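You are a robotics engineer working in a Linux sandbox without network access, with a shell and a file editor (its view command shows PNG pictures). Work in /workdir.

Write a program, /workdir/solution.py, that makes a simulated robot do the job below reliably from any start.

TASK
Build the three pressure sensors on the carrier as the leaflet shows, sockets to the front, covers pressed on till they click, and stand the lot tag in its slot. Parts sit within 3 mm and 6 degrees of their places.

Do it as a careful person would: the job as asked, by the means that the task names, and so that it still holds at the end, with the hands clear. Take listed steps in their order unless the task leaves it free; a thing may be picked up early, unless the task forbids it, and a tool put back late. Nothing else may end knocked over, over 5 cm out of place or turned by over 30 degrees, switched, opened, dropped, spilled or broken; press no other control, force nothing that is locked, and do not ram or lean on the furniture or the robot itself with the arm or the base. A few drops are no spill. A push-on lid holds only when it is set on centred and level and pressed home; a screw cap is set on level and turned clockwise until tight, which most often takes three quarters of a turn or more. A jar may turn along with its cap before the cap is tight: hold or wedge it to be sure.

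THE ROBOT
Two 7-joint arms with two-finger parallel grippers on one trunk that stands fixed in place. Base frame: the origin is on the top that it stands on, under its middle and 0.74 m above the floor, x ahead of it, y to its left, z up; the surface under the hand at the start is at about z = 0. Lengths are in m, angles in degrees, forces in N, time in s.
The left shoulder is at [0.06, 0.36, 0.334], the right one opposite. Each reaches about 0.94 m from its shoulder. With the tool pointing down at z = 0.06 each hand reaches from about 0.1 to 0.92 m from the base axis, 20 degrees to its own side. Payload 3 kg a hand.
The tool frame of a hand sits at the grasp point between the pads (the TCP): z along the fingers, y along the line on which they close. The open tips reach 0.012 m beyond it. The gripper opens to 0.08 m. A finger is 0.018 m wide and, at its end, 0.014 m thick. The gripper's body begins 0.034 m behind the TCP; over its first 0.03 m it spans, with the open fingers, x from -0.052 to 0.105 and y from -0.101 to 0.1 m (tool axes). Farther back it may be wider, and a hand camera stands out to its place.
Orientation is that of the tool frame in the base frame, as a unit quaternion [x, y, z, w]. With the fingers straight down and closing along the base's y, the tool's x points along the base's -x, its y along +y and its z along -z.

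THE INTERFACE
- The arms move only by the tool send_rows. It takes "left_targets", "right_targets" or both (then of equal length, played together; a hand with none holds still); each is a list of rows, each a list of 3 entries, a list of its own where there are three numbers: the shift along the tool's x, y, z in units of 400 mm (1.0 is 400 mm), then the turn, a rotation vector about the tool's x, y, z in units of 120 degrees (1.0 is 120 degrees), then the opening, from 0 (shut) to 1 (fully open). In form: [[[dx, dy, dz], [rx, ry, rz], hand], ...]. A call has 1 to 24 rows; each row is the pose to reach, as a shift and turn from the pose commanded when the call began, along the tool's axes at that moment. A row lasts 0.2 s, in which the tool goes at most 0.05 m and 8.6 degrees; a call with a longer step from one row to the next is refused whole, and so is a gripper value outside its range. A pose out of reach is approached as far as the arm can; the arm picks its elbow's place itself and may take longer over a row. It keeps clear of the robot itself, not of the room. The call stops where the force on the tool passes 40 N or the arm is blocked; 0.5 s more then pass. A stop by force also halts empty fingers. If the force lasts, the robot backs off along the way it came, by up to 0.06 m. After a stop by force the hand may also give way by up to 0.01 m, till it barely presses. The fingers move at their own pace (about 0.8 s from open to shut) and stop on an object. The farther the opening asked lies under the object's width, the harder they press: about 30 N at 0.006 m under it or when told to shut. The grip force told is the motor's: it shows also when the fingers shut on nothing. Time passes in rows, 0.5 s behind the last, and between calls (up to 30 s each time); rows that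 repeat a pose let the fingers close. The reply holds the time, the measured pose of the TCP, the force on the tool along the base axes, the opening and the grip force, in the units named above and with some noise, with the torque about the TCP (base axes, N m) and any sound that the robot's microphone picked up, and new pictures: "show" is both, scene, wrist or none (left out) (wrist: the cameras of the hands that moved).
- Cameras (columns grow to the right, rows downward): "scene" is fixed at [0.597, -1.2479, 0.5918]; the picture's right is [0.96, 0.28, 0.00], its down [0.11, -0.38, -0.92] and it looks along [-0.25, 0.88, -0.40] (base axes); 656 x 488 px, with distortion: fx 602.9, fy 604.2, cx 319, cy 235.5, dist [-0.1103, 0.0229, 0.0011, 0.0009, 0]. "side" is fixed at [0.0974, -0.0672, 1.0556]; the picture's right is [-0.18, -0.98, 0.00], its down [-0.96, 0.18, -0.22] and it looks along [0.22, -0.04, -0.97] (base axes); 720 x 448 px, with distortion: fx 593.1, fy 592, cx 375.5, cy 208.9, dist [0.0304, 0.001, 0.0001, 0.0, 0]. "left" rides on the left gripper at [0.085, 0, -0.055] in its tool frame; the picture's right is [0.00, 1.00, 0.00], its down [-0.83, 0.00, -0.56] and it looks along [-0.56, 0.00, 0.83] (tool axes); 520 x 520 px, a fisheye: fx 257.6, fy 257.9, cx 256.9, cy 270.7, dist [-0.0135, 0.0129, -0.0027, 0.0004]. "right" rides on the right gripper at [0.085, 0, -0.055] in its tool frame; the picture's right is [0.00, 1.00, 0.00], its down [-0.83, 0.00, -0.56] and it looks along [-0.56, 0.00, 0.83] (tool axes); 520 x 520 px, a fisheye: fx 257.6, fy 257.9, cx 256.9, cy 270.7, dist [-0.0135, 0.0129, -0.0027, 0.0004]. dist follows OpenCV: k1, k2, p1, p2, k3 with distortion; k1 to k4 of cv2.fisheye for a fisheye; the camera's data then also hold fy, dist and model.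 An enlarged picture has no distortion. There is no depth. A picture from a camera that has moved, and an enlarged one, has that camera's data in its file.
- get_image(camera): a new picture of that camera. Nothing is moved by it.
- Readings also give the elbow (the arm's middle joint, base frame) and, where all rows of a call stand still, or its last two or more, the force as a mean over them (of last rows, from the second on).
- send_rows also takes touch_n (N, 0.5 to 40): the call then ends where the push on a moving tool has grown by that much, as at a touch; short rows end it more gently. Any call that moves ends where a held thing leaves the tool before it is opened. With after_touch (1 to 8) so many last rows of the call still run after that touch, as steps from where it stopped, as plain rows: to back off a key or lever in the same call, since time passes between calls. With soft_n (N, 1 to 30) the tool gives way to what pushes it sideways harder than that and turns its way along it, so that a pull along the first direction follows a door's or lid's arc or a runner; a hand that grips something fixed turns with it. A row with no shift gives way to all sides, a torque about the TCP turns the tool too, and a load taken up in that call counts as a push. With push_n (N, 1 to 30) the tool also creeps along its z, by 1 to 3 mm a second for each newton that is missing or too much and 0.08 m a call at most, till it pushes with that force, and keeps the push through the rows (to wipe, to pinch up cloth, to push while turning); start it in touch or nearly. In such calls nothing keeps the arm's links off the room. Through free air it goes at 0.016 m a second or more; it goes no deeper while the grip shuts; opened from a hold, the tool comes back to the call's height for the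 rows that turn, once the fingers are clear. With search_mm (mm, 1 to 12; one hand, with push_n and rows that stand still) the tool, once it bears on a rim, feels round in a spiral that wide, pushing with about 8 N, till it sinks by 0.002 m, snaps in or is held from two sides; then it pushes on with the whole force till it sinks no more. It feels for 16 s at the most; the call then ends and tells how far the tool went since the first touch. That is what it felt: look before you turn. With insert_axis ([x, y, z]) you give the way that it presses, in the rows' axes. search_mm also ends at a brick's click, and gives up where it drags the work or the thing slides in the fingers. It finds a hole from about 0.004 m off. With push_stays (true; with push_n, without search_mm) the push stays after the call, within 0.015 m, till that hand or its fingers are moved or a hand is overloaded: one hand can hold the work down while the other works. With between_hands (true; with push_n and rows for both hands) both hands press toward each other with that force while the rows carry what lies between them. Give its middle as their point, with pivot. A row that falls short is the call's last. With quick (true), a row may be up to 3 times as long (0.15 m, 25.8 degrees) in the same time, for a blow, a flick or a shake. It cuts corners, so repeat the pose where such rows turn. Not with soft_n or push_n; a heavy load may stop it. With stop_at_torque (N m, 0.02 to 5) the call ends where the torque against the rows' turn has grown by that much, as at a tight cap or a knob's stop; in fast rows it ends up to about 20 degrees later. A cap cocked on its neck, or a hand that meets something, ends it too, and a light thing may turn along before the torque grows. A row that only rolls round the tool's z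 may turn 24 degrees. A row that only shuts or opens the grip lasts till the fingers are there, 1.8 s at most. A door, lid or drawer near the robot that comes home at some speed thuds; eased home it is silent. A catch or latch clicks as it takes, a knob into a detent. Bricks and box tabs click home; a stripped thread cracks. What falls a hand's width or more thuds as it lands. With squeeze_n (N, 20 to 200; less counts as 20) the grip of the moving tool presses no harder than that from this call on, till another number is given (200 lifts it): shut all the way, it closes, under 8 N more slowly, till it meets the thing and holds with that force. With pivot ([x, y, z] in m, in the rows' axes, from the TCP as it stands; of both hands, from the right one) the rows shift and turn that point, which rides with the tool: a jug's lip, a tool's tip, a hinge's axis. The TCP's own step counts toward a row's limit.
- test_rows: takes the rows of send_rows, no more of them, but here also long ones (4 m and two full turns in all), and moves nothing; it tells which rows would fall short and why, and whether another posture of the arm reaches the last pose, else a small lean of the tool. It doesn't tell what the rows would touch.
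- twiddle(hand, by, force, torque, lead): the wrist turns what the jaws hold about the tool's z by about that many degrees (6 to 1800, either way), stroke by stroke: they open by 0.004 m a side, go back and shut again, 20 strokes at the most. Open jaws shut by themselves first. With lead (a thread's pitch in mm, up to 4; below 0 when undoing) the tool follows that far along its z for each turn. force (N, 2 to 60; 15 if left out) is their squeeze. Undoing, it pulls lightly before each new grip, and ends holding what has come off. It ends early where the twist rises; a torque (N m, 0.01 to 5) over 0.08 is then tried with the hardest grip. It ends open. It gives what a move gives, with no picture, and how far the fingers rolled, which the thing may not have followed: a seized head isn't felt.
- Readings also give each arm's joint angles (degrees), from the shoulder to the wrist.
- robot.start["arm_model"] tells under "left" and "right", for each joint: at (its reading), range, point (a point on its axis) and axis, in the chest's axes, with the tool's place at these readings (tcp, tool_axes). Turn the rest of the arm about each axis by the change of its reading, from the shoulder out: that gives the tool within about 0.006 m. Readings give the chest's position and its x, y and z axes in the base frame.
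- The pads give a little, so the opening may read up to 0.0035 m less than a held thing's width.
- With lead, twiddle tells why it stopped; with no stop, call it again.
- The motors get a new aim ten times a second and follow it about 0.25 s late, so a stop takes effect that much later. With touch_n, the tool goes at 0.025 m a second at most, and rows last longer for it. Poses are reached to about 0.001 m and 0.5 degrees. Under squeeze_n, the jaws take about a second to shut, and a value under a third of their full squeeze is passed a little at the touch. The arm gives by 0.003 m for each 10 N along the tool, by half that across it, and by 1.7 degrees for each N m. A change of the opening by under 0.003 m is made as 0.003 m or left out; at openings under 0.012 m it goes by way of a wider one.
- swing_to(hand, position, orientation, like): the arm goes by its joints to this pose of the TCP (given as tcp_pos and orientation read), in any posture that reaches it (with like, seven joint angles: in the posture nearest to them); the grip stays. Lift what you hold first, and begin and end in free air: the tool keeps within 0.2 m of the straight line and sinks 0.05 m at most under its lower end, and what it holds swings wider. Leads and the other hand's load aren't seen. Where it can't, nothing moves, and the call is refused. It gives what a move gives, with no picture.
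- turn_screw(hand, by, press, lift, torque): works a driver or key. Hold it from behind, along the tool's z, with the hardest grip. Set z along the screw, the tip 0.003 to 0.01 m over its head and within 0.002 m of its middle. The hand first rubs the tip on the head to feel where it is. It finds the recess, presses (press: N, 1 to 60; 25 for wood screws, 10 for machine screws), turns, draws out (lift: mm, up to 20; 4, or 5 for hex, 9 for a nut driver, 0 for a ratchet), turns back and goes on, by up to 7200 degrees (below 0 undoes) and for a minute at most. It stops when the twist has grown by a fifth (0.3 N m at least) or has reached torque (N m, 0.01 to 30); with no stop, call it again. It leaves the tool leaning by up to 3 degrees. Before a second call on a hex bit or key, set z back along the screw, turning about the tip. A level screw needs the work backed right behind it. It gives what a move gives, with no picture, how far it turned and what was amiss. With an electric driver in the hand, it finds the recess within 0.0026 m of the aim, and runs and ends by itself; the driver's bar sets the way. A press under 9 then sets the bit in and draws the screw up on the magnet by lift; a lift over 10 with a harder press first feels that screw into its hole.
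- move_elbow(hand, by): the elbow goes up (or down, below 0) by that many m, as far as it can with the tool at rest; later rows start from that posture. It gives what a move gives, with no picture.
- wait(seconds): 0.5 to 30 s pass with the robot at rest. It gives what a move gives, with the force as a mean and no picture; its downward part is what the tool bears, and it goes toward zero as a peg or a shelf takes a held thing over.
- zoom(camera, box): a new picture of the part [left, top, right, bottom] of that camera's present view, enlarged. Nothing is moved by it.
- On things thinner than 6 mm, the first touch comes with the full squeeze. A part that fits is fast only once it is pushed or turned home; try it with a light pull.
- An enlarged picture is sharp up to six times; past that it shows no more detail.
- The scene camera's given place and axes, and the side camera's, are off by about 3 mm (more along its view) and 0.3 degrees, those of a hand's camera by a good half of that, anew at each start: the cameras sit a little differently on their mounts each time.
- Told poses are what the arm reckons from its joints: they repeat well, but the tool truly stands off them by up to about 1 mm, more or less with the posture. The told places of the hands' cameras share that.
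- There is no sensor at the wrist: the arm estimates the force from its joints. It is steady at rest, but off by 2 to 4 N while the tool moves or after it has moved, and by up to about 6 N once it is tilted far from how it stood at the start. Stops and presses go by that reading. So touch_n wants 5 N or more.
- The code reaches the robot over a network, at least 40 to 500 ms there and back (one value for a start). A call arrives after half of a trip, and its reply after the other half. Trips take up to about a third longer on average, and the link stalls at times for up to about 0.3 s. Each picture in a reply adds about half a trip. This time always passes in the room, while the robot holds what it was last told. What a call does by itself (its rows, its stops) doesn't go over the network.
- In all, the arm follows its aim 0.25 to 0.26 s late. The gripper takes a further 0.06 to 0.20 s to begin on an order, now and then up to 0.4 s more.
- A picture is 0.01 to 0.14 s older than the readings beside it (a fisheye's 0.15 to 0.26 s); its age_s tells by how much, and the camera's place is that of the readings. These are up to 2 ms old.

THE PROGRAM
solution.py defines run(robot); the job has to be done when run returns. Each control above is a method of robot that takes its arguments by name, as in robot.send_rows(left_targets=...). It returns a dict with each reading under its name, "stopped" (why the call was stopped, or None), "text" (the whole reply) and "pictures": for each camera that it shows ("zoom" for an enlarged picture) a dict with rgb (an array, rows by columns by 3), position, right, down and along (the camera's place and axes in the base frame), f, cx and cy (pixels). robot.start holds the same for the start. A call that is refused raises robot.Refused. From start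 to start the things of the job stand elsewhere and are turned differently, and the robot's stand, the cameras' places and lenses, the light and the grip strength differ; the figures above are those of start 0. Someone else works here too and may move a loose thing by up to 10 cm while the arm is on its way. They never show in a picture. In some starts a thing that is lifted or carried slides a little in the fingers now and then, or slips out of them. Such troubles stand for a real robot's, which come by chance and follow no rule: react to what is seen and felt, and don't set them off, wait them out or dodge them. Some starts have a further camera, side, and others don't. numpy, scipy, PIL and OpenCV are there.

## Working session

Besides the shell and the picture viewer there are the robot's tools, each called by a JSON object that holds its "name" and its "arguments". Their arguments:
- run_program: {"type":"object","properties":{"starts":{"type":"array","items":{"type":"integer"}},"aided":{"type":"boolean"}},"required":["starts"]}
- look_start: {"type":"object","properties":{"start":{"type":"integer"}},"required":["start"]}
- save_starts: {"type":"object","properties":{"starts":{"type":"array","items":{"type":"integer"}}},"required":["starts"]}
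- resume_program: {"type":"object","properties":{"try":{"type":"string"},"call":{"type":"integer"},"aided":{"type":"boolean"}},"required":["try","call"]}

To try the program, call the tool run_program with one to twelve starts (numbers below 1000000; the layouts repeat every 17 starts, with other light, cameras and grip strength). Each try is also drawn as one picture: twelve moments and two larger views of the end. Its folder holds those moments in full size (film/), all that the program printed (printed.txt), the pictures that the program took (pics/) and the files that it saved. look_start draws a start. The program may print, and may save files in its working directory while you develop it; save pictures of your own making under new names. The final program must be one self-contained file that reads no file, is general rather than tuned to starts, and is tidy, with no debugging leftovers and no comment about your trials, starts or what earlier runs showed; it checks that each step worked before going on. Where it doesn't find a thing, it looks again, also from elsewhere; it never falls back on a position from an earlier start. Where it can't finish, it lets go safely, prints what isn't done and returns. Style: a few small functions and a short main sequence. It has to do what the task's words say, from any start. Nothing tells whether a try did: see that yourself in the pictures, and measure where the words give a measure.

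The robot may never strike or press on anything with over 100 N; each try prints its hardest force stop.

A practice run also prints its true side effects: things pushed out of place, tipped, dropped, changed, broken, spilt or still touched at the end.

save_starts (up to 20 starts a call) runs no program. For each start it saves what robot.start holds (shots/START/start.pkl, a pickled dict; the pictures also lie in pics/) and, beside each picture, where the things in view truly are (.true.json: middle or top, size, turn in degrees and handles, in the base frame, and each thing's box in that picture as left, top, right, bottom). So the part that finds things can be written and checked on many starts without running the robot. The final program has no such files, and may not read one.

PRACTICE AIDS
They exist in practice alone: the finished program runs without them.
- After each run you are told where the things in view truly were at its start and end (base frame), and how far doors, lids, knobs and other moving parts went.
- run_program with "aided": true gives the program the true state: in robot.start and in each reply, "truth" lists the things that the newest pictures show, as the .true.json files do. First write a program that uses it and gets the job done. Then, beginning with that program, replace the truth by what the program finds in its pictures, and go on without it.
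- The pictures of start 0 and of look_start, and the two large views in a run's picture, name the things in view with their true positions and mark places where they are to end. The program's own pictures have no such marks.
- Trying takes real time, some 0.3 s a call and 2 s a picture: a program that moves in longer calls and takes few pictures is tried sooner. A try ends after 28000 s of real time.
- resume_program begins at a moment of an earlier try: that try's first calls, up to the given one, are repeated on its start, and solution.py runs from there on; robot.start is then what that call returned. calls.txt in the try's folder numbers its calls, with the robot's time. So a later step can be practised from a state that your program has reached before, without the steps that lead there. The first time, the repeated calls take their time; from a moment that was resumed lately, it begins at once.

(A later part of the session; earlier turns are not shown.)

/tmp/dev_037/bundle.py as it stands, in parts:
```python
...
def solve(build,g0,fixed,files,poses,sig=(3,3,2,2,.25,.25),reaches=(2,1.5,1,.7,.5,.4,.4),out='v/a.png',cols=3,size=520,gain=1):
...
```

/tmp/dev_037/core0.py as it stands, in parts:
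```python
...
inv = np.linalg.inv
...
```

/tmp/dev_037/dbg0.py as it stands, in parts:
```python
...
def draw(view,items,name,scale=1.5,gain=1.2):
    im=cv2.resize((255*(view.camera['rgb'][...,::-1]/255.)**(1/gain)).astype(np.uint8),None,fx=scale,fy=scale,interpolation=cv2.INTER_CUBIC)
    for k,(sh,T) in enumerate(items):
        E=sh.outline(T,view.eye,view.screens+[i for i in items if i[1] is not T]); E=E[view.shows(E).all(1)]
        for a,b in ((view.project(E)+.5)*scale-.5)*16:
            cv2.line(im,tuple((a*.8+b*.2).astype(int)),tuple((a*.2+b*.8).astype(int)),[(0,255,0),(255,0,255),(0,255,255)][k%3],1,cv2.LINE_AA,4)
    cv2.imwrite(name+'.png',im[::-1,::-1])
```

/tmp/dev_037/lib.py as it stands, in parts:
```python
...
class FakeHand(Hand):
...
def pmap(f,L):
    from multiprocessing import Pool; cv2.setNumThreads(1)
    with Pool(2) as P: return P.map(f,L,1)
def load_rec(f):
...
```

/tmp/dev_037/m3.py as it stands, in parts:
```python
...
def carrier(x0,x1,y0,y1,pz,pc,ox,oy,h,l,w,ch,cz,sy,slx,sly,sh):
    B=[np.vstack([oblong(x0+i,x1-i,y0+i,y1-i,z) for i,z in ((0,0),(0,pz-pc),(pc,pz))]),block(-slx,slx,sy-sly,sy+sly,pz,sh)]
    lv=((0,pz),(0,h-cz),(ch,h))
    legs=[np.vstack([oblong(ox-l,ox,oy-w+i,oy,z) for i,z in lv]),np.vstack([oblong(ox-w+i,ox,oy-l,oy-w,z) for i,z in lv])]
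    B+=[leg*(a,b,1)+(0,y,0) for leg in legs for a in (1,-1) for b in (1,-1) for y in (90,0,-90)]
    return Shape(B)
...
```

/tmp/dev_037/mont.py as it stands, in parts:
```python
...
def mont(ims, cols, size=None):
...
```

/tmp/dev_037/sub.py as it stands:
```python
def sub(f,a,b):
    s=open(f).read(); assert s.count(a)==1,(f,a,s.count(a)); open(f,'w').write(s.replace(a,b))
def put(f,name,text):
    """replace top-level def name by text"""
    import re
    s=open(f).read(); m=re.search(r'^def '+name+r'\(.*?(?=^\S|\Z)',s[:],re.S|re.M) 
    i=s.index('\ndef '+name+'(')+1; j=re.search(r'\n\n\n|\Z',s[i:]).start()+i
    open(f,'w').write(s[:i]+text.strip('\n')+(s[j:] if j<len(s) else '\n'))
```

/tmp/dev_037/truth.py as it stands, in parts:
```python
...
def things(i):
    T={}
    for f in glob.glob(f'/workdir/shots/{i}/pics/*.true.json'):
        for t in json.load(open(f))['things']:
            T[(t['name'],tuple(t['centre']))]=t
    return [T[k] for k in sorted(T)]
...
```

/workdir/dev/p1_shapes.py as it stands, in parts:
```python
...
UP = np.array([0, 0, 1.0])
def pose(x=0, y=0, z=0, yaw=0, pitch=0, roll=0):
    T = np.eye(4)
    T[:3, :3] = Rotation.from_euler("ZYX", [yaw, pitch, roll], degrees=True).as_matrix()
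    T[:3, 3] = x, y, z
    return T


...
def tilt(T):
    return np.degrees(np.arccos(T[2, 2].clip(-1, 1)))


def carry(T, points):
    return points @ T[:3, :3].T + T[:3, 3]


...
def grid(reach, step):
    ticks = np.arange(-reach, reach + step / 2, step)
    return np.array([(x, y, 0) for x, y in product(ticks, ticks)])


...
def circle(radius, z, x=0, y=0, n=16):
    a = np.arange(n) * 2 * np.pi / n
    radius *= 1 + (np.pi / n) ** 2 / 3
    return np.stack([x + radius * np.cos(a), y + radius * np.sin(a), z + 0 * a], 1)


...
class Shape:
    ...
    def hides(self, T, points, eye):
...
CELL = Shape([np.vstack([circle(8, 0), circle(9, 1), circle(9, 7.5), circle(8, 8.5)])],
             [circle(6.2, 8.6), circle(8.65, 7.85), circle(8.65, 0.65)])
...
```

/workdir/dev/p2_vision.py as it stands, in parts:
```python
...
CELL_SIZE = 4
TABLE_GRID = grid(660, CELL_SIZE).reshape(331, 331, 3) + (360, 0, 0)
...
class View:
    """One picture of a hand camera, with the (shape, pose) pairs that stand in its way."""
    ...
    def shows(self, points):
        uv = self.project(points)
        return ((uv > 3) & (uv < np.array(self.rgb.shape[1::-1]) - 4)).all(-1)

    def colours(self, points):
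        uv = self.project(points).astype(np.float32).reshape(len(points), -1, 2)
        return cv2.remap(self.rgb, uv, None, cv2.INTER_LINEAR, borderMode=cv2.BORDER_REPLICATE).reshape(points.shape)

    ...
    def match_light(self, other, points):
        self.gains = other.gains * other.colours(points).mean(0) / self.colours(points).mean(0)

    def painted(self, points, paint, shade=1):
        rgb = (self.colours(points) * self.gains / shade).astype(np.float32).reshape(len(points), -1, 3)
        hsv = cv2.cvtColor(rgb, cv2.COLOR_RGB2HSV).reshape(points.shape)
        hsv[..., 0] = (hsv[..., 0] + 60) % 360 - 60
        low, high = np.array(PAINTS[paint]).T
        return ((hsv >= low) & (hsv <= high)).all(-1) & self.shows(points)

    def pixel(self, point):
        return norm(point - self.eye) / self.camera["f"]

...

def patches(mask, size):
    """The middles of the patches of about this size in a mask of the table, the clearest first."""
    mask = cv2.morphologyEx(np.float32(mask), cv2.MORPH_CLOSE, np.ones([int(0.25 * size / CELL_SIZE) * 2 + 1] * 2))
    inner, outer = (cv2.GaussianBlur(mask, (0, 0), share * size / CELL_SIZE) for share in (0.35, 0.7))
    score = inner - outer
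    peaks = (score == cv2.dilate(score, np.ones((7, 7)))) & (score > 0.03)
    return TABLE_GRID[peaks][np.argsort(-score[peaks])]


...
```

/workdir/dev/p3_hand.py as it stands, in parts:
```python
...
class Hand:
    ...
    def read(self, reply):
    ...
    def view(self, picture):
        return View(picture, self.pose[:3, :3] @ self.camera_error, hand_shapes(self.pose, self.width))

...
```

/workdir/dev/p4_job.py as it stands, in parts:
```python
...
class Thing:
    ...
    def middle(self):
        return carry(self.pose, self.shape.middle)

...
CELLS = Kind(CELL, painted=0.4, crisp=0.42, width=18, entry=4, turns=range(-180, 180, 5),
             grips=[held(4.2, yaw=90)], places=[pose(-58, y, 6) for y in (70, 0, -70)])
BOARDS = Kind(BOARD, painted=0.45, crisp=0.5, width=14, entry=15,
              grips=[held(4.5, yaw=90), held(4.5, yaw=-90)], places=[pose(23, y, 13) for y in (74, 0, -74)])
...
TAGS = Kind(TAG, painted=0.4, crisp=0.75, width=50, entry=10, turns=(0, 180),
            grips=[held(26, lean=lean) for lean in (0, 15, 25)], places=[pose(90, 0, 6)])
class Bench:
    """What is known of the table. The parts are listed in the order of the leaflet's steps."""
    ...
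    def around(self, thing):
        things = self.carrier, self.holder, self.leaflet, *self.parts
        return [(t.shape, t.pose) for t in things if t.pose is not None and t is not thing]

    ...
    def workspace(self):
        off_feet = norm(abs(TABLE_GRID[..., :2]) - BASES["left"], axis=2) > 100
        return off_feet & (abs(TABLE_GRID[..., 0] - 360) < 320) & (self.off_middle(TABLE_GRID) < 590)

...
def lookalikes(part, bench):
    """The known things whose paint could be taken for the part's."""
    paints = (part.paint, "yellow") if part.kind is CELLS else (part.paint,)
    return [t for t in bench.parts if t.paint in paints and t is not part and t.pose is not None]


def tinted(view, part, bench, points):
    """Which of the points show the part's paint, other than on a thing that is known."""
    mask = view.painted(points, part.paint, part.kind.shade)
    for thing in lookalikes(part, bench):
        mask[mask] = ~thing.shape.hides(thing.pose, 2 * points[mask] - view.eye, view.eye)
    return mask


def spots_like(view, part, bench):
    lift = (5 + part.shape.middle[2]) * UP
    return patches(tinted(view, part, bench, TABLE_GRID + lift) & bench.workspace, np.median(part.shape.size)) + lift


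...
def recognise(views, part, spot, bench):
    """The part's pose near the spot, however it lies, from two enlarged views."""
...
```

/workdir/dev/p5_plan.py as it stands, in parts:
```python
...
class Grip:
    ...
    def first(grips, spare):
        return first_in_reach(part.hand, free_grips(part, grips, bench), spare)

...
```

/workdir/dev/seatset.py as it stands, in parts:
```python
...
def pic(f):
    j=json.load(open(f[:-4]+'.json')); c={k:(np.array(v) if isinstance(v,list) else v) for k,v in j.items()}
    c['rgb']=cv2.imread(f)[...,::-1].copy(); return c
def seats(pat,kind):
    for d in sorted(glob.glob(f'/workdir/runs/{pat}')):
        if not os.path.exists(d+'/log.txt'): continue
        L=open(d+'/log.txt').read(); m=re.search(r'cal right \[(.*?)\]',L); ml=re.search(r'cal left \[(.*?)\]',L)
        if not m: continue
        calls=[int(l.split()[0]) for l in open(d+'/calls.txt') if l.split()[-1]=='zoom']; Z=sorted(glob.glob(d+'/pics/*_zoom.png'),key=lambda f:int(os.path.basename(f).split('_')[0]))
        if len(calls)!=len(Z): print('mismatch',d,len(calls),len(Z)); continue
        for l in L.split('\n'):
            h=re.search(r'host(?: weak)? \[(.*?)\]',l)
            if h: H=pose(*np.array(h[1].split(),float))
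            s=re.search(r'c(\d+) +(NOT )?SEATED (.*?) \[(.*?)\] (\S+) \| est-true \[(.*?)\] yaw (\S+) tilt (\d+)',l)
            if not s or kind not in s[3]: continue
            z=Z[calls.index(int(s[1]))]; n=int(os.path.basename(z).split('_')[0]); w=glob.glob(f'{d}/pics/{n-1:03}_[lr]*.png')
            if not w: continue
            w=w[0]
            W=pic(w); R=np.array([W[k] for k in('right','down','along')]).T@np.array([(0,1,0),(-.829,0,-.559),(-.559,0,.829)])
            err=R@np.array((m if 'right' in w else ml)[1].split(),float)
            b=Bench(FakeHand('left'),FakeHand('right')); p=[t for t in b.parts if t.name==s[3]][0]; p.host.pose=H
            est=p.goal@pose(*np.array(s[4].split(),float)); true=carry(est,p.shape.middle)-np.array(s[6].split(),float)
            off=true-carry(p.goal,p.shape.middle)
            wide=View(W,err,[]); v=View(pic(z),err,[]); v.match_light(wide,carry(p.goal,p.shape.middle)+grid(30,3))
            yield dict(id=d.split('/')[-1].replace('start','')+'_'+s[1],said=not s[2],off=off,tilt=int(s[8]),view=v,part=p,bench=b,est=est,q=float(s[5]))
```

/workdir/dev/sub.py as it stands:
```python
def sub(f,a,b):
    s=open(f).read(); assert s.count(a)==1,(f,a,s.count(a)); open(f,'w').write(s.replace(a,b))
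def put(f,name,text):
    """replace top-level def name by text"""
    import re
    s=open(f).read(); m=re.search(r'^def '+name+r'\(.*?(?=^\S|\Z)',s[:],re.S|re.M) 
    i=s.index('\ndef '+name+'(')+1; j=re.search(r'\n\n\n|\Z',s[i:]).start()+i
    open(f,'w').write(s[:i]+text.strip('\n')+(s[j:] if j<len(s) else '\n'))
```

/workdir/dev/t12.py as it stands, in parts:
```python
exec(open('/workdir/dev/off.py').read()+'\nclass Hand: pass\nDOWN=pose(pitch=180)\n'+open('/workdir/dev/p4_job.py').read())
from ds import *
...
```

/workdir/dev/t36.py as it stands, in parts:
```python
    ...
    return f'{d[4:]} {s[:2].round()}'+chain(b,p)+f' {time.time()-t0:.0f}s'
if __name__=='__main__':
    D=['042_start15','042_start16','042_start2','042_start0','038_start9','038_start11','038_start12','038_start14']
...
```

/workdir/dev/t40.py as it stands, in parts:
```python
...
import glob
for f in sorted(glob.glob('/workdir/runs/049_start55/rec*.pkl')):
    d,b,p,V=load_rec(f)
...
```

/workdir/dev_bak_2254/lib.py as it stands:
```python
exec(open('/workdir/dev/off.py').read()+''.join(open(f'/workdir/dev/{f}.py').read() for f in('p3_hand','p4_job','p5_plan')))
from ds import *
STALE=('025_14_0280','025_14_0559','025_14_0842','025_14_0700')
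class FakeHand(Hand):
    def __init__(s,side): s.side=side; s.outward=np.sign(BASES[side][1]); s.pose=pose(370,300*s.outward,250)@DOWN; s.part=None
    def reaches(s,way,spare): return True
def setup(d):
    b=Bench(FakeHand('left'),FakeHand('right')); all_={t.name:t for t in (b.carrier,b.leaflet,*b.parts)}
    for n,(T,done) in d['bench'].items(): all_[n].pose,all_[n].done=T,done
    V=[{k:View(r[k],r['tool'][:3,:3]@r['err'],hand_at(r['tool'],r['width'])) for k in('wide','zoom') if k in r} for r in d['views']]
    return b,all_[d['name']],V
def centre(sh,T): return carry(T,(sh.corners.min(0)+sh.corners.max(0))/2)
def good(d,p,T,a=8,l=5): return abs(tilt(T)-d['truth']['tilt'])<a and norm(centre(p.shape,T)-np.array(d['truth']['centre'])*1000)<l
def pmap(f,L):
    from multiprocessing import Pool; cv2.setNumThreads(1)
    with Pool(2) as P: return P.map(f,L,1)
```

View /workdir/v/a.png

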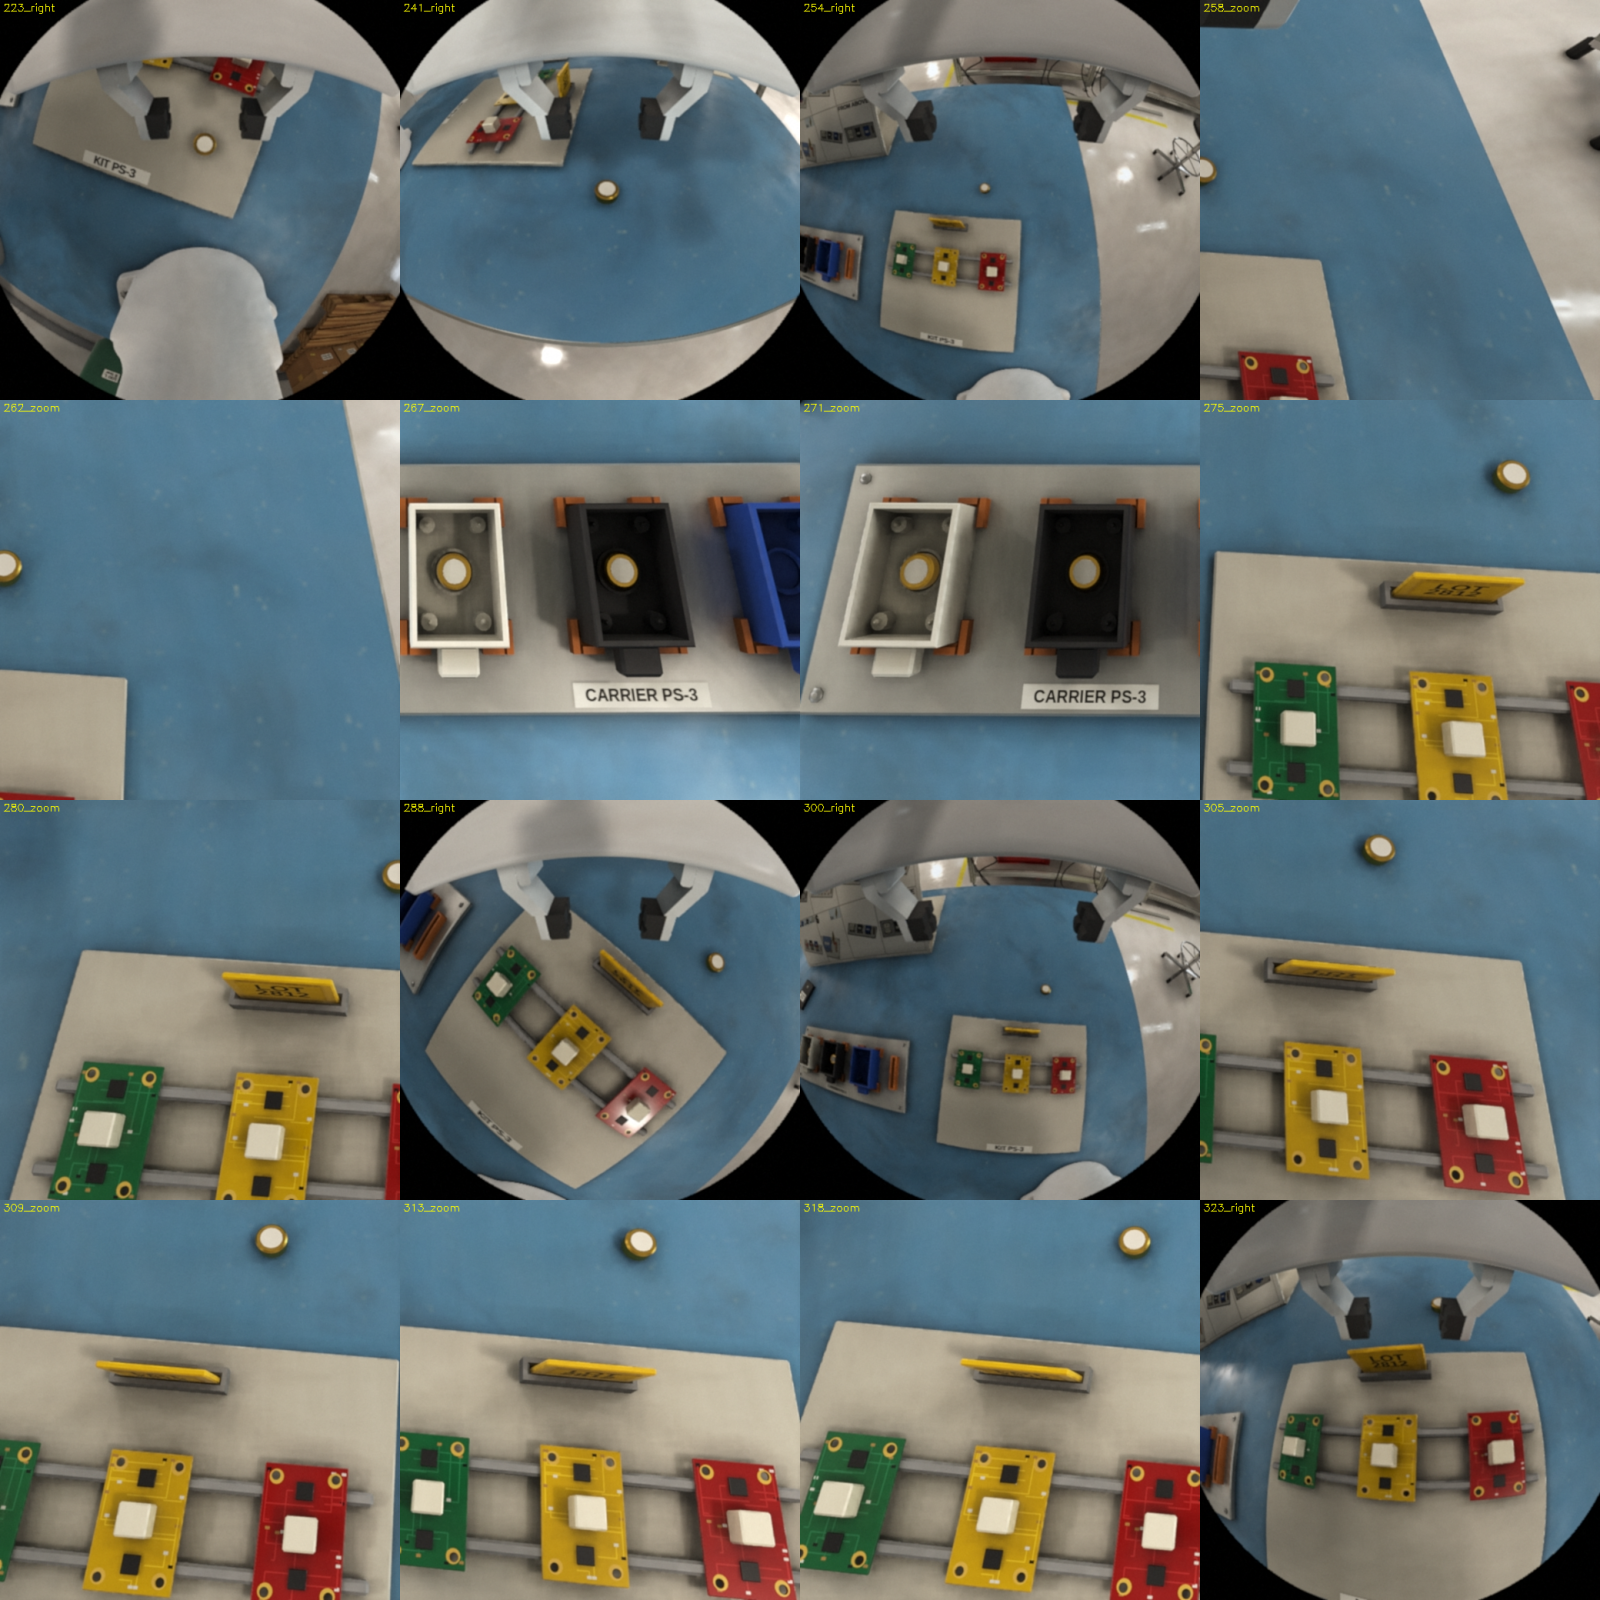

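```bash
cd /workdir; cat dev/off.py; cat dev/resume.py; cat runs/050_start61/pics/254_right.json; echo; cat runs/050_start61/pics/241_right.json; echo; cat > dev/t42.py <<'E'
exec(open('/workdir/dev/seatset.py').read())
b=Bench(FakeHand('left'),FakeHand('right')); N={t.name:t for t in b.parts}
b.carrier.pose=pose(285,95,0); b.holder.pose=pose(282,-251,0,-4); b.leaflet.pose=pose(520,125,0,1)
for p in b.parts[:5]: p.pose=p.goal; p.done=True
for n,k in (('green',0),('yellow',1),('red',2)): N[n+' board'].pose=b.holder.pose@BOARDS.places[k]
N['lot tag'].pose=b.holder.pose@TAGS.places[0]
p=N['cell of the blue housing']
for n in (254,300,350,415):
    v=View(pic(f'/workdir/runs/050_start61/pics/{n}_right.png'),0,[])
    print(n,v.eye.round(),spots_like(v,p,b)[:14,:2].astype(int).tolist())
    ring=carry(pose(443,-311,0),circle(7.5,8.5,n=12)); rgb=(v.colours(ring)*v.gains).astype(np.float32)
    print(cv2.cvtColor(rgb[None],cv2.COLOR_RGB2HSV)[0].round(2).tolist())
E
python3 dev/t42.py
```

```text
import sys; sys.path.insert(0,'/workdir/dev')
from truth import *
from mont import mont
import time
exec(open('/workdir/dev/p1_shapes.py').read()+open('/workdir/dev/p2_vision.py').read())
np.set_printoptions(suppress=True,precision=2,linewidth=200)
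CAM_R=np.array([[0,1,0],[-0.8268,0,-0.5626],[-0.5626,0,0.8268]])
def tool_of(pic):
    A=np.array([pic[k] for k in ('right','down','along')]); R=A.T@CAM_R
    T=np.eye(4); T[:3,:3]=R; T[:3,3]=pic['position']*1000-R@(85,0,-55); return T
def hand_at(T,w): return [(PALM,T),(FINGER,T@pose(y=w/2)),(FINGER,T@pose(y=-w/2,yaw=180))]
def view_of(path,w=80):
    p=loadpic(path); return View(p,0,hand_at(tool_of(p),w))
SH={'housing':HOUSING,'cover':COVER,'board':BOARD,'cell':CELL,'tag':TAG,'leaflet':LEAFLET}
def true_pose(t):
    k=t['name'].split()[-1]; c=np.array(t['centre'])*1000
    return pose(c[0],c[1],t['foot_top_z'][0]*1000,t['yaw']+90)@pose({'housing':7,'leaflet':-96.5}.get(k,0))
def draw(view,items,scale=2,gain=1.2):
    im=cv2.resize((255*(view.camera['rgb'][...,::-1]/255.)**(1/gain)).astype(np.uint8),None,fx=scale,fy=scale,interpolation=cv2.INTER_CUBIC)
    for sh,T,*col in items:
        E=sh.outline(T,view.eye,[] if sh in (PALM,FINGER) else view.screens); E=E[view.shows(E).all(1)]
        for a,b in ((view.project(E)+.5)*scale-.5)*16:
            cv2.line(im,tuple((a*.85+b*.15).astype(int)),tuple((a*.15+b*.85).astype(int)),col[0] if col else (0,255,0),1,cv2.LINE_AA,4)
    return im[::-1,::-1].copy()
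def ypr(T): return np.r_[T[:3,3],Rotation.from_matrix(T[:3,:3]).as_euler('ZYX',degrees=True)]
def surveys(s): 
    d=sorted(glob.glob(f'/workdir/runs/008_start{s}'))[0]
    return [view_of(f) for f in sorted(glob.glob(d+'/pics/*.png')) if '000_' not in f]
def surveys(s):
    d=[d for d in sorted(glob.glob(f'/workdir/runs/0*_start{s}')) if d.split('/')[-1][:3] in('021','024','025')][-1]
    return [view_of(f) for f in sorted(glob.glob(d+'/pics/*.png')) if '000_' not in f][:3]
"""python3 dev/resume.py runs/030_start2/state0123.pkl [extra hook]: debug build that begins from that state"""
import sys,pickle,base64,zlib,subprocess,re,numpy as np,os
d=pickle.load(open(sys.argv[1],'rb'))
s={k:d[k] for k in('bench','err','bare') if k in d}
if 'err' not in s:
    L=open(os.path.dirname(sys.argv[1])+'/log.txt').read()
    s['err']=[np.array(re.search(f'cal {h} \\[(.*?)\\]',L).group(1).split(),float) for h in('left','right')]
open('/workdir/dev/_resume.py','w').write(f'''

import base64 as _b64,zlib as _z
def survey(b):
    s=_pickle.loads(_z.decompress(_b64.b64decode({base64.b64encode(zlib.compress(pickle.dumps(s)))!r})))
    for o in (b.carrier,b.holder,b.leaflet,*b.parts): o.pose,o.done=s['bench'][o.name]
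    for h,e in zip(b.hands,s['err']): h.camera_error=e
    if 'bare' in s: b.bare=np.unpackbits(s['bare'])[:b.bare.size].reshape(b.bare.shape).astype(bool)
    else:
        for h,y in ((0,0),(0,350),(1,-370)): look_from(b.hands[h],y,b)
_m1=mount
def mount(p,b,lost=False):
    if not p.done: _m1(p,b,lost)
''')
subprocess.run(['/workdir/dev/build.sh',' '.join(['_resume.py']+sys.argv[2:])])
{"position": [0.2946, -0.3454, 0.3199], "right": [0.005, 1.0, 0.0035], "down": [0.9136, -0.0059, 0.4067], "along": [0.4067, 0.0012, -0.9136], "f": 257.6, "cx": 256.9, "cy": 270.7, "fy": 257.9, "dist": [-0.0135, 0.0129, -0.0027, 0.0004], "model": "fisheye", "age_s": 0.225}
{"position": [0.4194, -0.4858, 0.1282], "right": [-1.0, -0.0055, -0.0013], "down": [-0.0053, 0.8233, 0.5677], "along": [-0.0021, 0.5676, -0.8233], "f": 257.6, "cx": 256.9, "cy": 270.7, "fy": 257.9, "dist": [-0.0135, 0.0129, -0.0027, 0.0004], "model": "fisheye", "age_s": 0.23}
254 [ 295. -345.  320.] [[288, 120], [372, -280], [312, -276], [248, 80], [336, -244], [432, -316], [276, -236], [384, -252], [284, -192], [320, -344], [324, -316], [380, -220]]
[[207.7899932861328, 0.4000000059604645, 132.1699981689453], [208.6300048828125, 0.4699999988079071, 135.75999450683594], [208.5399932861328, 0.49000000953674316, 128.89999389648438], [207.89999389648438, 0.47999998927116394, 119.08000183105469], [206.89999389648438, 0.3799999952316284, 107.6500015258789], [106.33999633789062, 0.05999999865889549, 97.80000305175781], [42.81999969482422, 0.20000000298023224, 142.2899932861328], [55.619998931884766, 0.03999999910593033, 188.2100067138672], [74.31999969482422, 0.019999999552965164, 202.74000549316406], [51.4900016784668, 0.03999999910593033, 193.69000244140625], [108.76000213623047, 0.029999999329447746, 142.19000244140625],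 [203.05999755859375, 0.20000000298023224, 127.2300033569336]]
300 [ 294. -238.  320.] [[264, 112], [364, -288], [272, -272], [292, -276], [316, -280], [284, 208], [272, -244], [256, 160], [600, 252], [244, 76], [432, -312], [308, 160], [272, -52], [304, -52]]
[[208.27999877929688, 0.41999998688697815, 127.61000061035156], [208.39999389648438, 0.4699999988079071, 128.44000244140625], [208.11000061035156, 0.47999998927116394, 123.80999755859375], [207.52000427246094, 0.46000000834465027, 114.91000366210938], [202.58999633789062, 0.3100000023841858, 88.58999633789062], [49.58000183105469, 0.20999999344348907, 86.77999877929688], [43.220001220703125, 0.1599999964237213, 150.8699951171875], [53.040000915527344, 0.03999999910593033, 201.8300018310547], [83.06999969482422, 0.029999999329447746, 217.5399932861328], [82.0999984741211, 0.019999999552965164, 202.8300018310547], [181.9600067138672, 0.03999999910593033, 153.02000427246094], [204.55999755859375, 0.25999999046325684, 121.87000274658203]]
350 [ 294. -275.  320.] [[252, 160], [364, -280], [280, 120], [300, -276], [268, -268], [272, -244], [256, 72], [432, -312], [600, 256], [316, -324], [268, -320], [328, -172], [280, -168], [324, -200]]
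[[206.97999572753906, 0.4099999964237213, 130.16000366210938], [208.32000732421875, 0.47999998927116394, 131.0800018310547], [207.80999755859375, 0.5, 127.25], [207.02999877929688, 0.4699999988079071, 117.52999877929688], [203.27999877929688, 0.3199999928474426, 100.44999694824219], [60.34000015258789, 0.15000000596046448, 93.16999816894531], [45.09000015258789, 0.20000000298023224, 152.94000244140625], [59.08000183105469, 0.05000000074505806, 201.4499969482422], [116.44999694824219, 0.019999999552965164, 224.02999877929688], [87.19999694824219, 0.029999999329447746, 207.1999969482422], [133.41000366210938, 0.029999999329447746, 153.22999572753906], [205.02999877929688, 0.23000000417232513, 127.5999984741211]]
415 [ 294. -150.  320.] [[268, 108], [312, -280], [268, -272], [364, -296], [364, -272], [256, 156], [600, 236], [272, -244], [300, 200], [300, 108], [436, -308], [316, 148], [600, -56], [280, -172]]
[[207.60000610351562, 0.41999998688697815, 148.50999450683594], [208.3699951171875, 0.46000000834465027, 146.55999755859375], [209.1300048828125, 0.44999998807907104, 138.9600067138672], [206.6999969482422, 0.3100000023841858, 115.66999816894531], [52.52000045776367, 0.23000000417232513, 108.11000061035156], [43.099998474121094, 0.3700000047683716, 146.22999572753906], [41.7400016784668, 0.18000000715255737, 189.8800048828125], [42.189998626708984, 0.05000000074505806, 243.7899932861328], [52.560001373291016, 0.009999999776482582, 256.32000732421875], [77.51000213623047, 0.019999999552965164, 227.44000244140625], [200.75, 0.07000000029802322, 176.11000061035156], [207.4600067138672, 0.25999999046325684, 145.07000732421875]]
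```

```bash
cd /workdir; cat > dev/spotset.py <<'E'
exec(open('/workdir/dev/seatset.py').read())
def spot_cases():
    out=[]
    for d in sorted(glob.glob('/workdir/runs/03[5-9]*')+glob.glob('/workdir/runs/04*')+glob.glob('/workdir/runs/05*')):
        recs=sorted(glob.glob(d+'/rec*.pkl'))
        if not recs: continue
        calls=[int(l.split()[0]) for l in open(d+'/calls.txt') if l.split()[-1]=='zoom']; Z=sorted(glob.glob(d+'/pics/*_zoom.png'),key=lambda f:int(os.path.basename(f).split('_')[0]))
        if len(calls)!=len(Z): continue
        seen=[]
        for f in recs:
            r=pickle.load(open(f,'rb')); n=int(f[-8:-4])
            if not r['name'].startswith('cell') or n not in calls: continue
            known=[T[:3,3] for k,(T,_) in r['bench'].items() if k.startswith('cell') and k!=r['name'] and T is not None]
            c=[t for t in r['truth'] if t['name'].endswith('cell') and all(norm(np.array(t['centre'])*1000-k)>12 for k in known)]
            if len(c)!=1: continue
            m=np.array(c[0]['centre'])*1000
            k=int(os.path.basename(Z[calls.index(n)]).split('_')[0]); w=glob.glob(f'{d}/pics/{k-1:03}_[lr]*.png')
            if not w: continue
            eye=r['views'][0][1]
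            if sum(norm(m-s)<8 for s,_ in seen)>=3 or any(norm(m-s)<8 and norm(eye-e)<60 for s,e in seen): continue
            seen.append((m,eye)); out.append(dict(f=f,w=w[0],m=m.tolist(),tilt=c[0]['tilt']))
    return out
def load_spot(c):
    d,b,p,V=load_rec(c['f']); v=View(pic(c['w']),0,V[0].screens); v.eye=V[0].eye
    return b,p,v
if __name__=='__main__':
    C=spot_cases(); json.dump(C,open('/workdir/dev/spotset.json','w')); print(len(C))
E
python3 dev/spotset.py; cat > dev/t43.py <<'E'
__name__='x'
exec(open('/workdir/dev/spotset.py').read())
if len(sys.argv)>1: exec(open(sys.argv[1]).read())
C=json.load(open('/workdir/dev/spotset.json')); R=[]
for c in C:
    b,p,v=load_spot(c); m=np.array(c['m']); t0=time.time(); S=spots_like(v,p,b); dt=time.time()-t0
    hit=[k for k,s in enumerate(S) if norm((s-m)[:2])<20]
    where='holder' if (abs(carry(inv(b.holder.pose),m)[:2])<(110,115)).all() else 'carrier' if (abs(carry(inv(b.carrier.pose),m)[:2]-(-3,-13))<(64,157)).all() else 'table'
    R.append((where,c['f'][14:-11].replace('start',''),m.round().astype(int).tolist(),c['tilt'],hit[0] if hit else 99,len(S)))
from itertools import groupby
for k,g in groupby(sorted(R),key=lambda r:r[:4]):
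    g=list(g); print(*k,[r[4] for r in g],[r[5] for r in g])
for w in('table','holder','carrier'):
    k=np.array([r[4] for r in R if r[0]==w]); print(w,len(k),'top1',(k<1).mean().round(2),'top3',(k<3).mean().round(2),'top6',(k<6).mean().round(2))
print(dt)
E
python3 dev/t43.py
```

```text
101Traceback (most recent call last):
  File "/workdir/dev/t43.py", line 2, in <module>
    exec(open('/workdir/dev/spotset.py').read())
    ~~~~^^^^^^^^^^^^^^^^^^^^^^^^^^^^^^^^^^^^^^^^
  File "<string>", line 1, in <module>
  File "<string>", line 1, in <module>
  File "<string>", line 1, in <module>
  File "<string>", line 203, in <module>
    return _process_class(cls, init, repr, eq, order, unsafe_hash,
                          frozen, match_args, kw_only, slots,
                          weakref_slot)
    and _is_type(type, cls, dataclasses, dataclasses.KW_ONLY,
        ~~~~~~~~^^^^^^^^^^^^^^^^^^^^^^^^^^^^^^^^^^^^^^^^^^^^^
                 _is_kw_only))):
                 ^^^^^^^^^^^^
    ns = sys.modules.get(cls.__module__).__dict__
         ^^^^^^^^^^^^^^^^^^^^^^^^^^^^^^^^^^^^^^^^
AttributeError: 'NoneType' object has no attribute '__dict__'. Did you mean: '__dir__'?
```

```bash
cd /workdir; sed -i "s/^if __name__=='__main__':/if 'spotset' in sys.argv[0]:/" dev/spotset.py; sed -i "/^__name__='x'/d" dev/t43.py; python3 dev/t43.py
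```

```text
carrier 038_11/ [287, -194, 18] 169 [0, 0, 1] [18, 20, 16]
carrier 042_0/ [301, -8, 21] 90 [0] [14]
carrier 044_16/ [267, -200, 21] 90 [0] [24]
holder 037_10/ [224, -248, 10] 0 [0] [17]
holder 037_7/ [251, -254, 10] 0 [0] [20]
holder 037_7/ [357, -177, 14] 148 [0, 0, 0] [26, 29, 31]
holder 038_11/ [267, -561, 10] 0 [0] [11]
holder 038_14/ [319, -326, 10] 0 [0, 0, 6] [10, 11, 12]
holder 042_2/ [192, -328, 10] 0 [0] [15]
holder 044_12/ [292, -360, 10] 0 [1] [14]
holder 044_16/ [278, -395, 10] 0 [1, 2] [25, 21]
holder 045_35/ [275, -346, 10] 0 [1] [13]
holder 045_40/ [247, -277, 10] 0 [1] [18]
holder 046_4/ [227, -326, 10] 180 [0] [12]
holder 046_5/ [406, -375, 10] 180 [0, 0] [18, 19]
holder 046_7/ [251, -253, 10] 0 [0] [20]
holder 049_43/ [293, -230, 10] 0 [2] [10]
holder 049_45/ [246, -469, 10] 0 [2] [16]
holder 049_47/ [255, -396, 10] 0 [0] [15]
holder 049_48/ [330, -255, 10] 0 [0] [14]
holder 049_50/ [306, -431, 10] 0 [0] [24]
holder 049_53/ [193, -328, 10] 0 [2] [16]
holder 049_53/ [207, -399, 10] 0 [3] [17]
holder 049_53/ [266, -268, 19] 0 [1] [17]
holder 049_56/ [280, -387, 10] 0 [0] [18]
holder 049_56/ [392, -462, 15] 90 [0] [17]
table 037_10/ [169, -44, 4] 0 [6] [14]
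table 037_11/ [355, -252, 9] 90 [0, 0, 0] [16, 19, 19]
table 037_7/ [382, -122, 9] 90 [6] [32]
table 037_7/ [419, -376, 4] 0 [10] [19]
table 037_8/ [362, -501, 4] 0 [99] [13]
table 038_11/ [401, -261, 4] 0 [3] [19]
table 038_12/ [160, -43, 4] 0 [4] [17]
table 038_12/ [363, -462, 4] 0 [4, 99] [17, 18]
table 038_14/ [424, -70, 4] 0 [9] [16]
table 038_9/ [374, -196, 4] 0 [4] [21]
table 042_15/ [399, -92, 4] 0 [8, 11, 11] [27, 28, 30]
table 042_15/ [414, -152, 7] 157 [0] [27]
table 042_15/ [472, -378, 4] 0 [4] [16]
table 042_15/ [482, -338, 9] 90 [0] [15]
table 042_16/ [386, -247, 4] 0 [7] [23]
table 042_16/ [478, -604, 4] 0 [2] [14]
table 042_2/ [459, -256, 4] 0 [2] [17]
table 044_0/ [378, 106, 9] 90 [0] [17]
table 044_0/ [398, -195, 4] 0 [1] [14]
table 044_0/ [401, -89, 4] 180 [0] [18]
table 044_0/ [416, -63, 4] 180 [0] [14]
table 044_12/ [159, -39, 4] 0 [4] [17]
table 044_12/ [451, -392, 4] 0 [4] [13]
table 044_15/ [400, -87, 4] 0 [7, 8, 12] [34, 36, 25]
table 044_16/ [480, -600, 4] 0 [1] [13]
table 044_16/ [507, -664, 4] 0 [0] [14]
table 045_35/ [369, -430, 4] 0 [5] [13]
table 046_10/ [410, -91, 4] 0 [9] [18]
table 046_3/ [351, -501, 4] 180 [0] [14]
table 046_3/ [393, -504, 4] 0 [7] [11]
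table 046_3/ [454, -494, 4] 180 [0] [13]
table 046_4/ [299, -499, 4] 0 [7] [13]
table 046_4/ [366, -316, 9] 137 [1] [11]
table 046_4/ [408, -389, 4] 180 [1] [13]
table 046_4/ [409, -294, 4] 180 [1] [16]
table 046_4/ [450, -312, 9] 90 [1] [12]
table 046_4/ [476, -400, 9] 90 [1] [15]
table 046_5/ [428, -226, 4] 0 [6] [21]
table 046_6/ [-216, -661, -736] 180 [99, 99, 99] [14, 23, 25]
table 046_6/ [337, -208, 4] 180 [0] [25]
table 046_6/ [376, -217, 9] 90 [1] [24]
table 046_6/ [418, -447, 4] 0 [3] [14]
table 046_7/ [396, 11, 4] 0 [4, 4, 7] [23, 38, 39]
table 046_8/ [357, -498, 4] 0 [99] [14]
table 049_43/ [380, -199, 4] 180 [0] [13]
table 049_43/ [396, -196, 4] 0 [3] [11]
table 049_43/ [405, -182, 9] 90 [3] [12]
table 049_43/ [417, -186, 4] 180 [0] [18]
table 049_43/ [466, -472, 4] 180 [0] [13]
table 049_43/ [474, -486, 4] 180 [0] [12]
table 049_43/ [478, -481, 9] 90 [0] [12]
table 049_45/ [395, -204, 4] 0 [11] [28]
table 049_50/ [397, -99, 4] 0 [4] [24]
table 049_50/ [467, -597, 4] 0 [2] [24]
table 049_55/ [410, -277, 4] 0 [5] [17]
table 049_56/ [400, -599, 4] 0 [1] [12]
table 67 top1 0.25 top3 0.43 top6 0.66
holder 29 top1 0.62 top3 0.93 top6 0.97
carrier 5 top1 0.8 top3 1.0 top6 1.0
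0.029070138931274414
```

```bash
cd /workdir; cat > /tmp/v1.py <<'E'
def unhidden(view, mask, points, things):
    for shape, T in things:
        mask[mask] = ~shape.hides(T, 2 * points[mask] - view.eye, view.eye)
    return mask
def spots_like(view, part, bench):
    lift = (5 + part.shape.middle[2]) * UP
    points = TABLE_GRID + lift
    mask = tinted(view, part, bench, points)
    if part.kind is CELLS:
        odd = view.shows(points) & ~view.painted(points, "table") & bench.workspace
        mask |= unhidden(view, odd, points, bench.around(part) + view.screens)
    global MASK; MASK=mask & bench.workspace
    return patches(mask & bench.workspace, np.median(part.shape.size)) + lift
E
python3 dev/t43.py /tmp/v1.py | awk '{s=$0; sub(/.*\] [0-9]+ \[/,"",s); if (s !~ /^0(, 0)*\]/) print}'
```

```text
carrier 038_11/ [287, -194, 18] 169 [0, 1, 1] [57, 41, 58]
carrier 044_16/ [267, -200, 21] 90 [2] [83]
holder 037_10/ [224, -248, 10] 0 [1] [42]
holder 038_14/ [319, -326, 10] 0 [1, 1, 31] [47, 55, 36]
holder 042_2/ [192, -328, 10] 0 [3] [45]
holder 044_12/ [292, -360, 10] 0 [1] [20]
holder 044_16/ [278, -395, 10] 0 [4, 9] [61, 66]
holder 045_35/ [275, -346, 10] 0 [5] [31]
holder 045_40/ [247, -277, 10] 0 [2] [48]
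holder 049_45/ [246, -469, 10] 0 [12] [46]
holder 049_53/ [193, -328, 10] 0 [8] [62]
holder 049_53/ [207, -399, 10] 0 [8] [35]
holder 049_53/ [266, -268, 19] 0 [2] [38]
holder 049_56/ [392, -462, 15] 90 [1] [40]
table 038_12/ [363, -462, 4] 0 [0, 99] [32, 53]
table 044_0/ [378, 106, 9] 90 [1] [47]
table 044_16/ [507, -664, 4] 0 [1] [57]
table 046_4/ [450, -312, 9] 90 [1] [40]
table 046_6/ [-216, -661, -736] 180 [99, 99, 99] [69, 88, 90]
table 049_43/ [405, -182, 9] 90 [1] [51]
table 049_45/ [395, -204, 4] 0 [1] [66]
table 67 top1 0.87 top3 0.94 top6 0.94
holder 29 top1 0.48 top3 0.72 top6 0.83
carrier 5 top1 0.4 top3 1.0 top6 1.0
0.14400386810302734
```

```bash
cd /workdir; cat > dev/t44.py <<'E'
exec(open('/workdir/dev/spotset.py').read())
C=json.load(open('/workdir/dev/spotset.json'))
def score_of(mask,size=18):
    mask = cv2.morphologyEx(np.float32(mask), cv2.MORPH_CLOSE, np.ones([int(0.25 * size / CELL_SIZE) * 2 + 1] * 2))
    inner, outer = (cv2.GaussianBlur(mask, (0, 0), share * size / CELL_SIZE) for share in (0.35, 0.7))
    s=inner-outer; pk=(s==cv2.dilate(s,np.ones((7,7))))&(s>.03); o=np.argsort(-s[pk]); return TABLE_GRID[pk][o],s[pk][o]
for mode in (0,1):
  P=[];N=[];ims=[]
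  for c in C:
    b,p,v=load_spot(c); m=np.array(c['m']); pts=TABLE_GRID+9*UP
    odd=v.shows(pts)&~v.painted(pts,'table')
    if mode:
        for shape,T in b.around(p)+v.screens: odd[odd]=~shape.hides(T,2*pts[odd]-v.eye,v.eye)
    S,s=score_of(odd); k=b.workspace[tuple(np.rint((S[:,:2]-(-300,-660))/4).astype(int).T)]; S,s=S[k],s[k]
    hit=norm((S-m)[:,:2],axis=1)<20
    if m[2]<10 and m[2]>0 and not (abs(carry(inv(b.holder.pose),m)[:2])<(110,115)).all(): P.append(s[hit].max() if hit.any() else 0)
    N.append(np.sort(s[~hit])[::-1][:3])
  print(mode,np.sort(P).round(2)[:24]); print(np.percentile(N,[10,50,90,100],axis=0).round(2).T)
E
python3 dev/t44.py
```

```text
0 [0.   0.23 0.27 0.29 0.29 0.29 0.36 0.36 0.37 0.37 0.37 0.39 0.4  0.4  0.4  0.41 0.41 0.41 0.41 0.42 0.42 0.42 0.43 0.43]
[[0.28 0.31 0.38 0.42]
 [0.28 0.28 0.33 0.39]
 [0.27 0.28 0.29 0.37]]
1 [0.   0.36 0.36 0.36 0.37 0.37 0.37 0.39 0.4  0.4  0.4  0.41 0.41 0.41 0.41 0.42 0.42 0.42 0.42 0.43 0.43 0.43 0.43 0.43]
[[0.22 0.32 0.38 0.42]
 [0.16 0.27 0.34 0.39]
 [0.15 0.24 0.33 0.37]]
```

```bash
cd /workdir; python3 - <<'E'
exec(open('dev/sub.py').read())
sub('dev/p2_vision.py','''def patches(mask, size):''','''def patches(mask, size, least=0.03):''')
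sub('dev/p2_vision.py','''(score > 0.03)''','''(score > least)''')
sub('dev/p2_vision.py','''    def pixel(self, point):''','''    def without(self, things, points, mask):
        """The mask without the points at which the picture shows one of the things."""
        for shape, T in things:
            mask[mask] = ~shape.hides(T, 2 * points[mask] - self.eye, self.eye)
        return mask

    def pixel(self, point):''')
put('dev/p4_job.py','tinted','''
def tinted(view, part, bench, points):
    """Which of the points show the part's paint, other than on a thing that is known."""
    known = [(t.shape, t.pose) for t in lookalikes(part, bench)]
    return view.without(known, points, view.painted(points, part.paint, part.kind.shade))
''')
put('dev/p4_job.py','spots_like','''
def spots_like(view, part, bench):
    """Where the part's paint shows. A cell on the table shows little of it, so any speck of its size comes first."""
    lift, size = (5 + part.shape.middle[2]) * UP, np.median(part.shape.size)
    points = TABLE_GRID + lift
    spots = patches(tinted(view, part, bench, points) & bench.workspace, size)
    if part.kind is CELLS:
        covered = view.shows(points) & ~view.painted(points, "table") & bench.workspace
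        specks = patches(view.without(bench.around(part) + view.screens, points, covered), size, 0.35)
        spots = np.vstack([specks, spots])
    return spots + lift
''')
E
python3 dev/t43.py | awk '{s=$0; sub(/.*\] [0-9]+ \[/,"",s); if (s !~ /^0(, 0)*\]/) print}'; python3 dev/t42.py | grep -v '^\[\['; cat > dev/t45.py <<'E'
exec(open('/workdir/dev/t42.py').read().split('for n in (254')[0])
P='/workdir/runs/050_start61/pics/'
def zv(n):
    w=View(pic(glob.glob(f'{P}{n-1:03}_right.png')[0]),0,[]); v=View(pic(f'{P}{n:03}_zoom.png'),0,[]); v.w=w; return v
def case(pair):
    V=[zv(n) for n in pair]
    A=sum(np.eye(3)-np.outer(v.axes[2],v.axes[2]) for v in V); spot=np.linalg.solve(A,sum((np.eye(3)-np.outer(v.axes[2],v.axes[2]))@v.eye for v in V))
    for v in V: v.match_light(v.w,spot+grid(30,3))
    T,w=recognise(V[::-1],p,spot,b)
    im=draw(V[1],[(CELL,T)],1); cv2.putText(im,f'{pair} {w:.2f}',(5,20),0,.7,(0,0,255),2)
    return pair,spot.round(),carry(T,CELL.middle).round(),round(tilt(T)),round(w,2),im
R=pmap(case,[(258,262),(267,271),(275,280),(305,309),(313,318),(334,338),(354,358),(363,367),(371,375),(380,384),(388,392),(397,401)])
for r in R: print(*r[:5])
cv2.imwrite('/workdir/v/a.png',mont([r[5] for r in R],4,380))
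E
rm -f v/a.png; python3 dev/t45.py
```

```text
carrier 038_11/ [287, -194, 18] 169 [0, 1, 4] [20, 16, 22]
carrier 042_0/ [301, -8, 21] 90 [2] [16]
holder 037_7/ [251, -254, 10] 0 [1] [21]
holder 037_7/ [357, -177, 14] 148 [0, 0, 1] [26, 29, 32]
holder 038_11/ [267, -561, 10] 0 [1] [12]
holder 038_14/ [319, -326, 10] 0 [0, 1, 8] [11, 11, 14]
holder 044_12/ [292, -360, 10] 0 [1] [14]
holder 044_16/ [278, -395, 10] 0 [1, 2] [25, 21]
holder 045_35/ [275, -346, 10] 0 [1] [13]
holder 045_40/ [247, -277, 10] 0 [1] [18]
holder 046_4/ [227, -326, 10] 180 [1] [13]
holder 046_5/ [406, -375, 10] 180 [0, 1] [19, 19]
holder 046_7/ [251, -253, 10] 0 [1] [21]
holder 049_43/ [293, -230, 10] 0 [3] [11]
holder 049_45/ [246, -469, 10] 0 [3] [17]
holder 049_47/ [255, -396, 10] 0 [2] [17]
holder 049_50/ [306, -431, 10] 0 [1] [25]
holder 049_53/ [193, -328, 10] 0 [2] [16]
holder 049_53/ [207, -399, 10] 0 [3] [17]
holder 049_53/ [266, -268, 19] 0 [1] [17]
table 038_12/ [363, -462, 4] 0 [0, 99] [18, 18]
table 044_0/ [378, 106, 9] 90 [1] [21]
table 044_16/ [507, -664, 4] 0 [1] [16]
table 046_6/ [-216, -661, -736] 180 [99, 99, 99] [14, 25, 27]
table 049_43/ [405, -182, 9] 90 [1] [14]
table 049_45/ [395, -204, 4] 0 [1] [31]
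table 67 top1 0.88 top3 0.94 top6 0.94
holder 29 top1 0.31 top3 0.86 top6 0.97
carrier 5 top1 0.4 top3 0.8 top6 1.0
0.14193177223205566
254 [ 295. -345.  320.] [[440, -316], [288, 120], [372, -280], [312, -276], [248, 80], [336, -244], [432, -316], [276, -236], [384, -252], [284, -192], [320, -344], [324, -316], [380, -220]]
300 [ 294. -238.  320.] [[440, -316], [360, -376], [264, 112], [364, -288], [272, -272], [292, -276], [316, -280], [284, 208], [272, -244], [256, 160], [600, 252], [244, 76], [432, -312], [308, 160]]
350 [ 294. -275.  320.] [[440, -316], [436, 256], [252, 160], [364, -280], [280, 120], [300, -276], [268, -268], [272, -244], [256, 72], [432, -312], [600, 256], [316, -324], [268, -320], [328, -172]]
415 [ 294. -150.  320.] [[440, -312], [412, 364], [268, 108], [312, -280], [268, -272], [364, -296], [364, -272], [256, 156], [600, 236], [272, -244], [300, 200], [300, 108], [436, -308], [316, 148]]
(258, 262) [-1096616.    -1323.  2431230.] [-1096583.    -1359.  2431245.] 106 0.0
(267, 271) [-222.  123. 1643.] [-225.  120. 1642.] 69 0.0
(275, 280) [  9132.   -247. -19369.] [9173. -246.   10.] 115 0.0
(305, 309) [-131. -253. 1267.] [-135. -269. 1266.] 65 0.0
(313, 318) [ 2466.  -251. -4532.] [2492. -277.    9.] 96 0.0
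(334, 338) [-2750.  -251.  7070.] [-2769.  -240.  7061.] 91 0.0
(354, 358) [ 788. -257. -772.] [ 797. -259.   10.] 116 0.0
(363, 367) [-519. -255. 2130.] [-525. -248. 2127.] 65 0.0
(371, 375) [ 3746.   131. -9275.] [3714.   99.    9.] 94 0.0
(380, 384) [ 291. -255.  289.] [ 274. -250.  302.] 86 0.0
(388, 392) [-2904.   152. 12491.] [-2905.   130. 12491.] 81 0.0
(397, 401) [-7565.  -300. 17732.] [-7532.  -280. 17747.] 92 0.0
```

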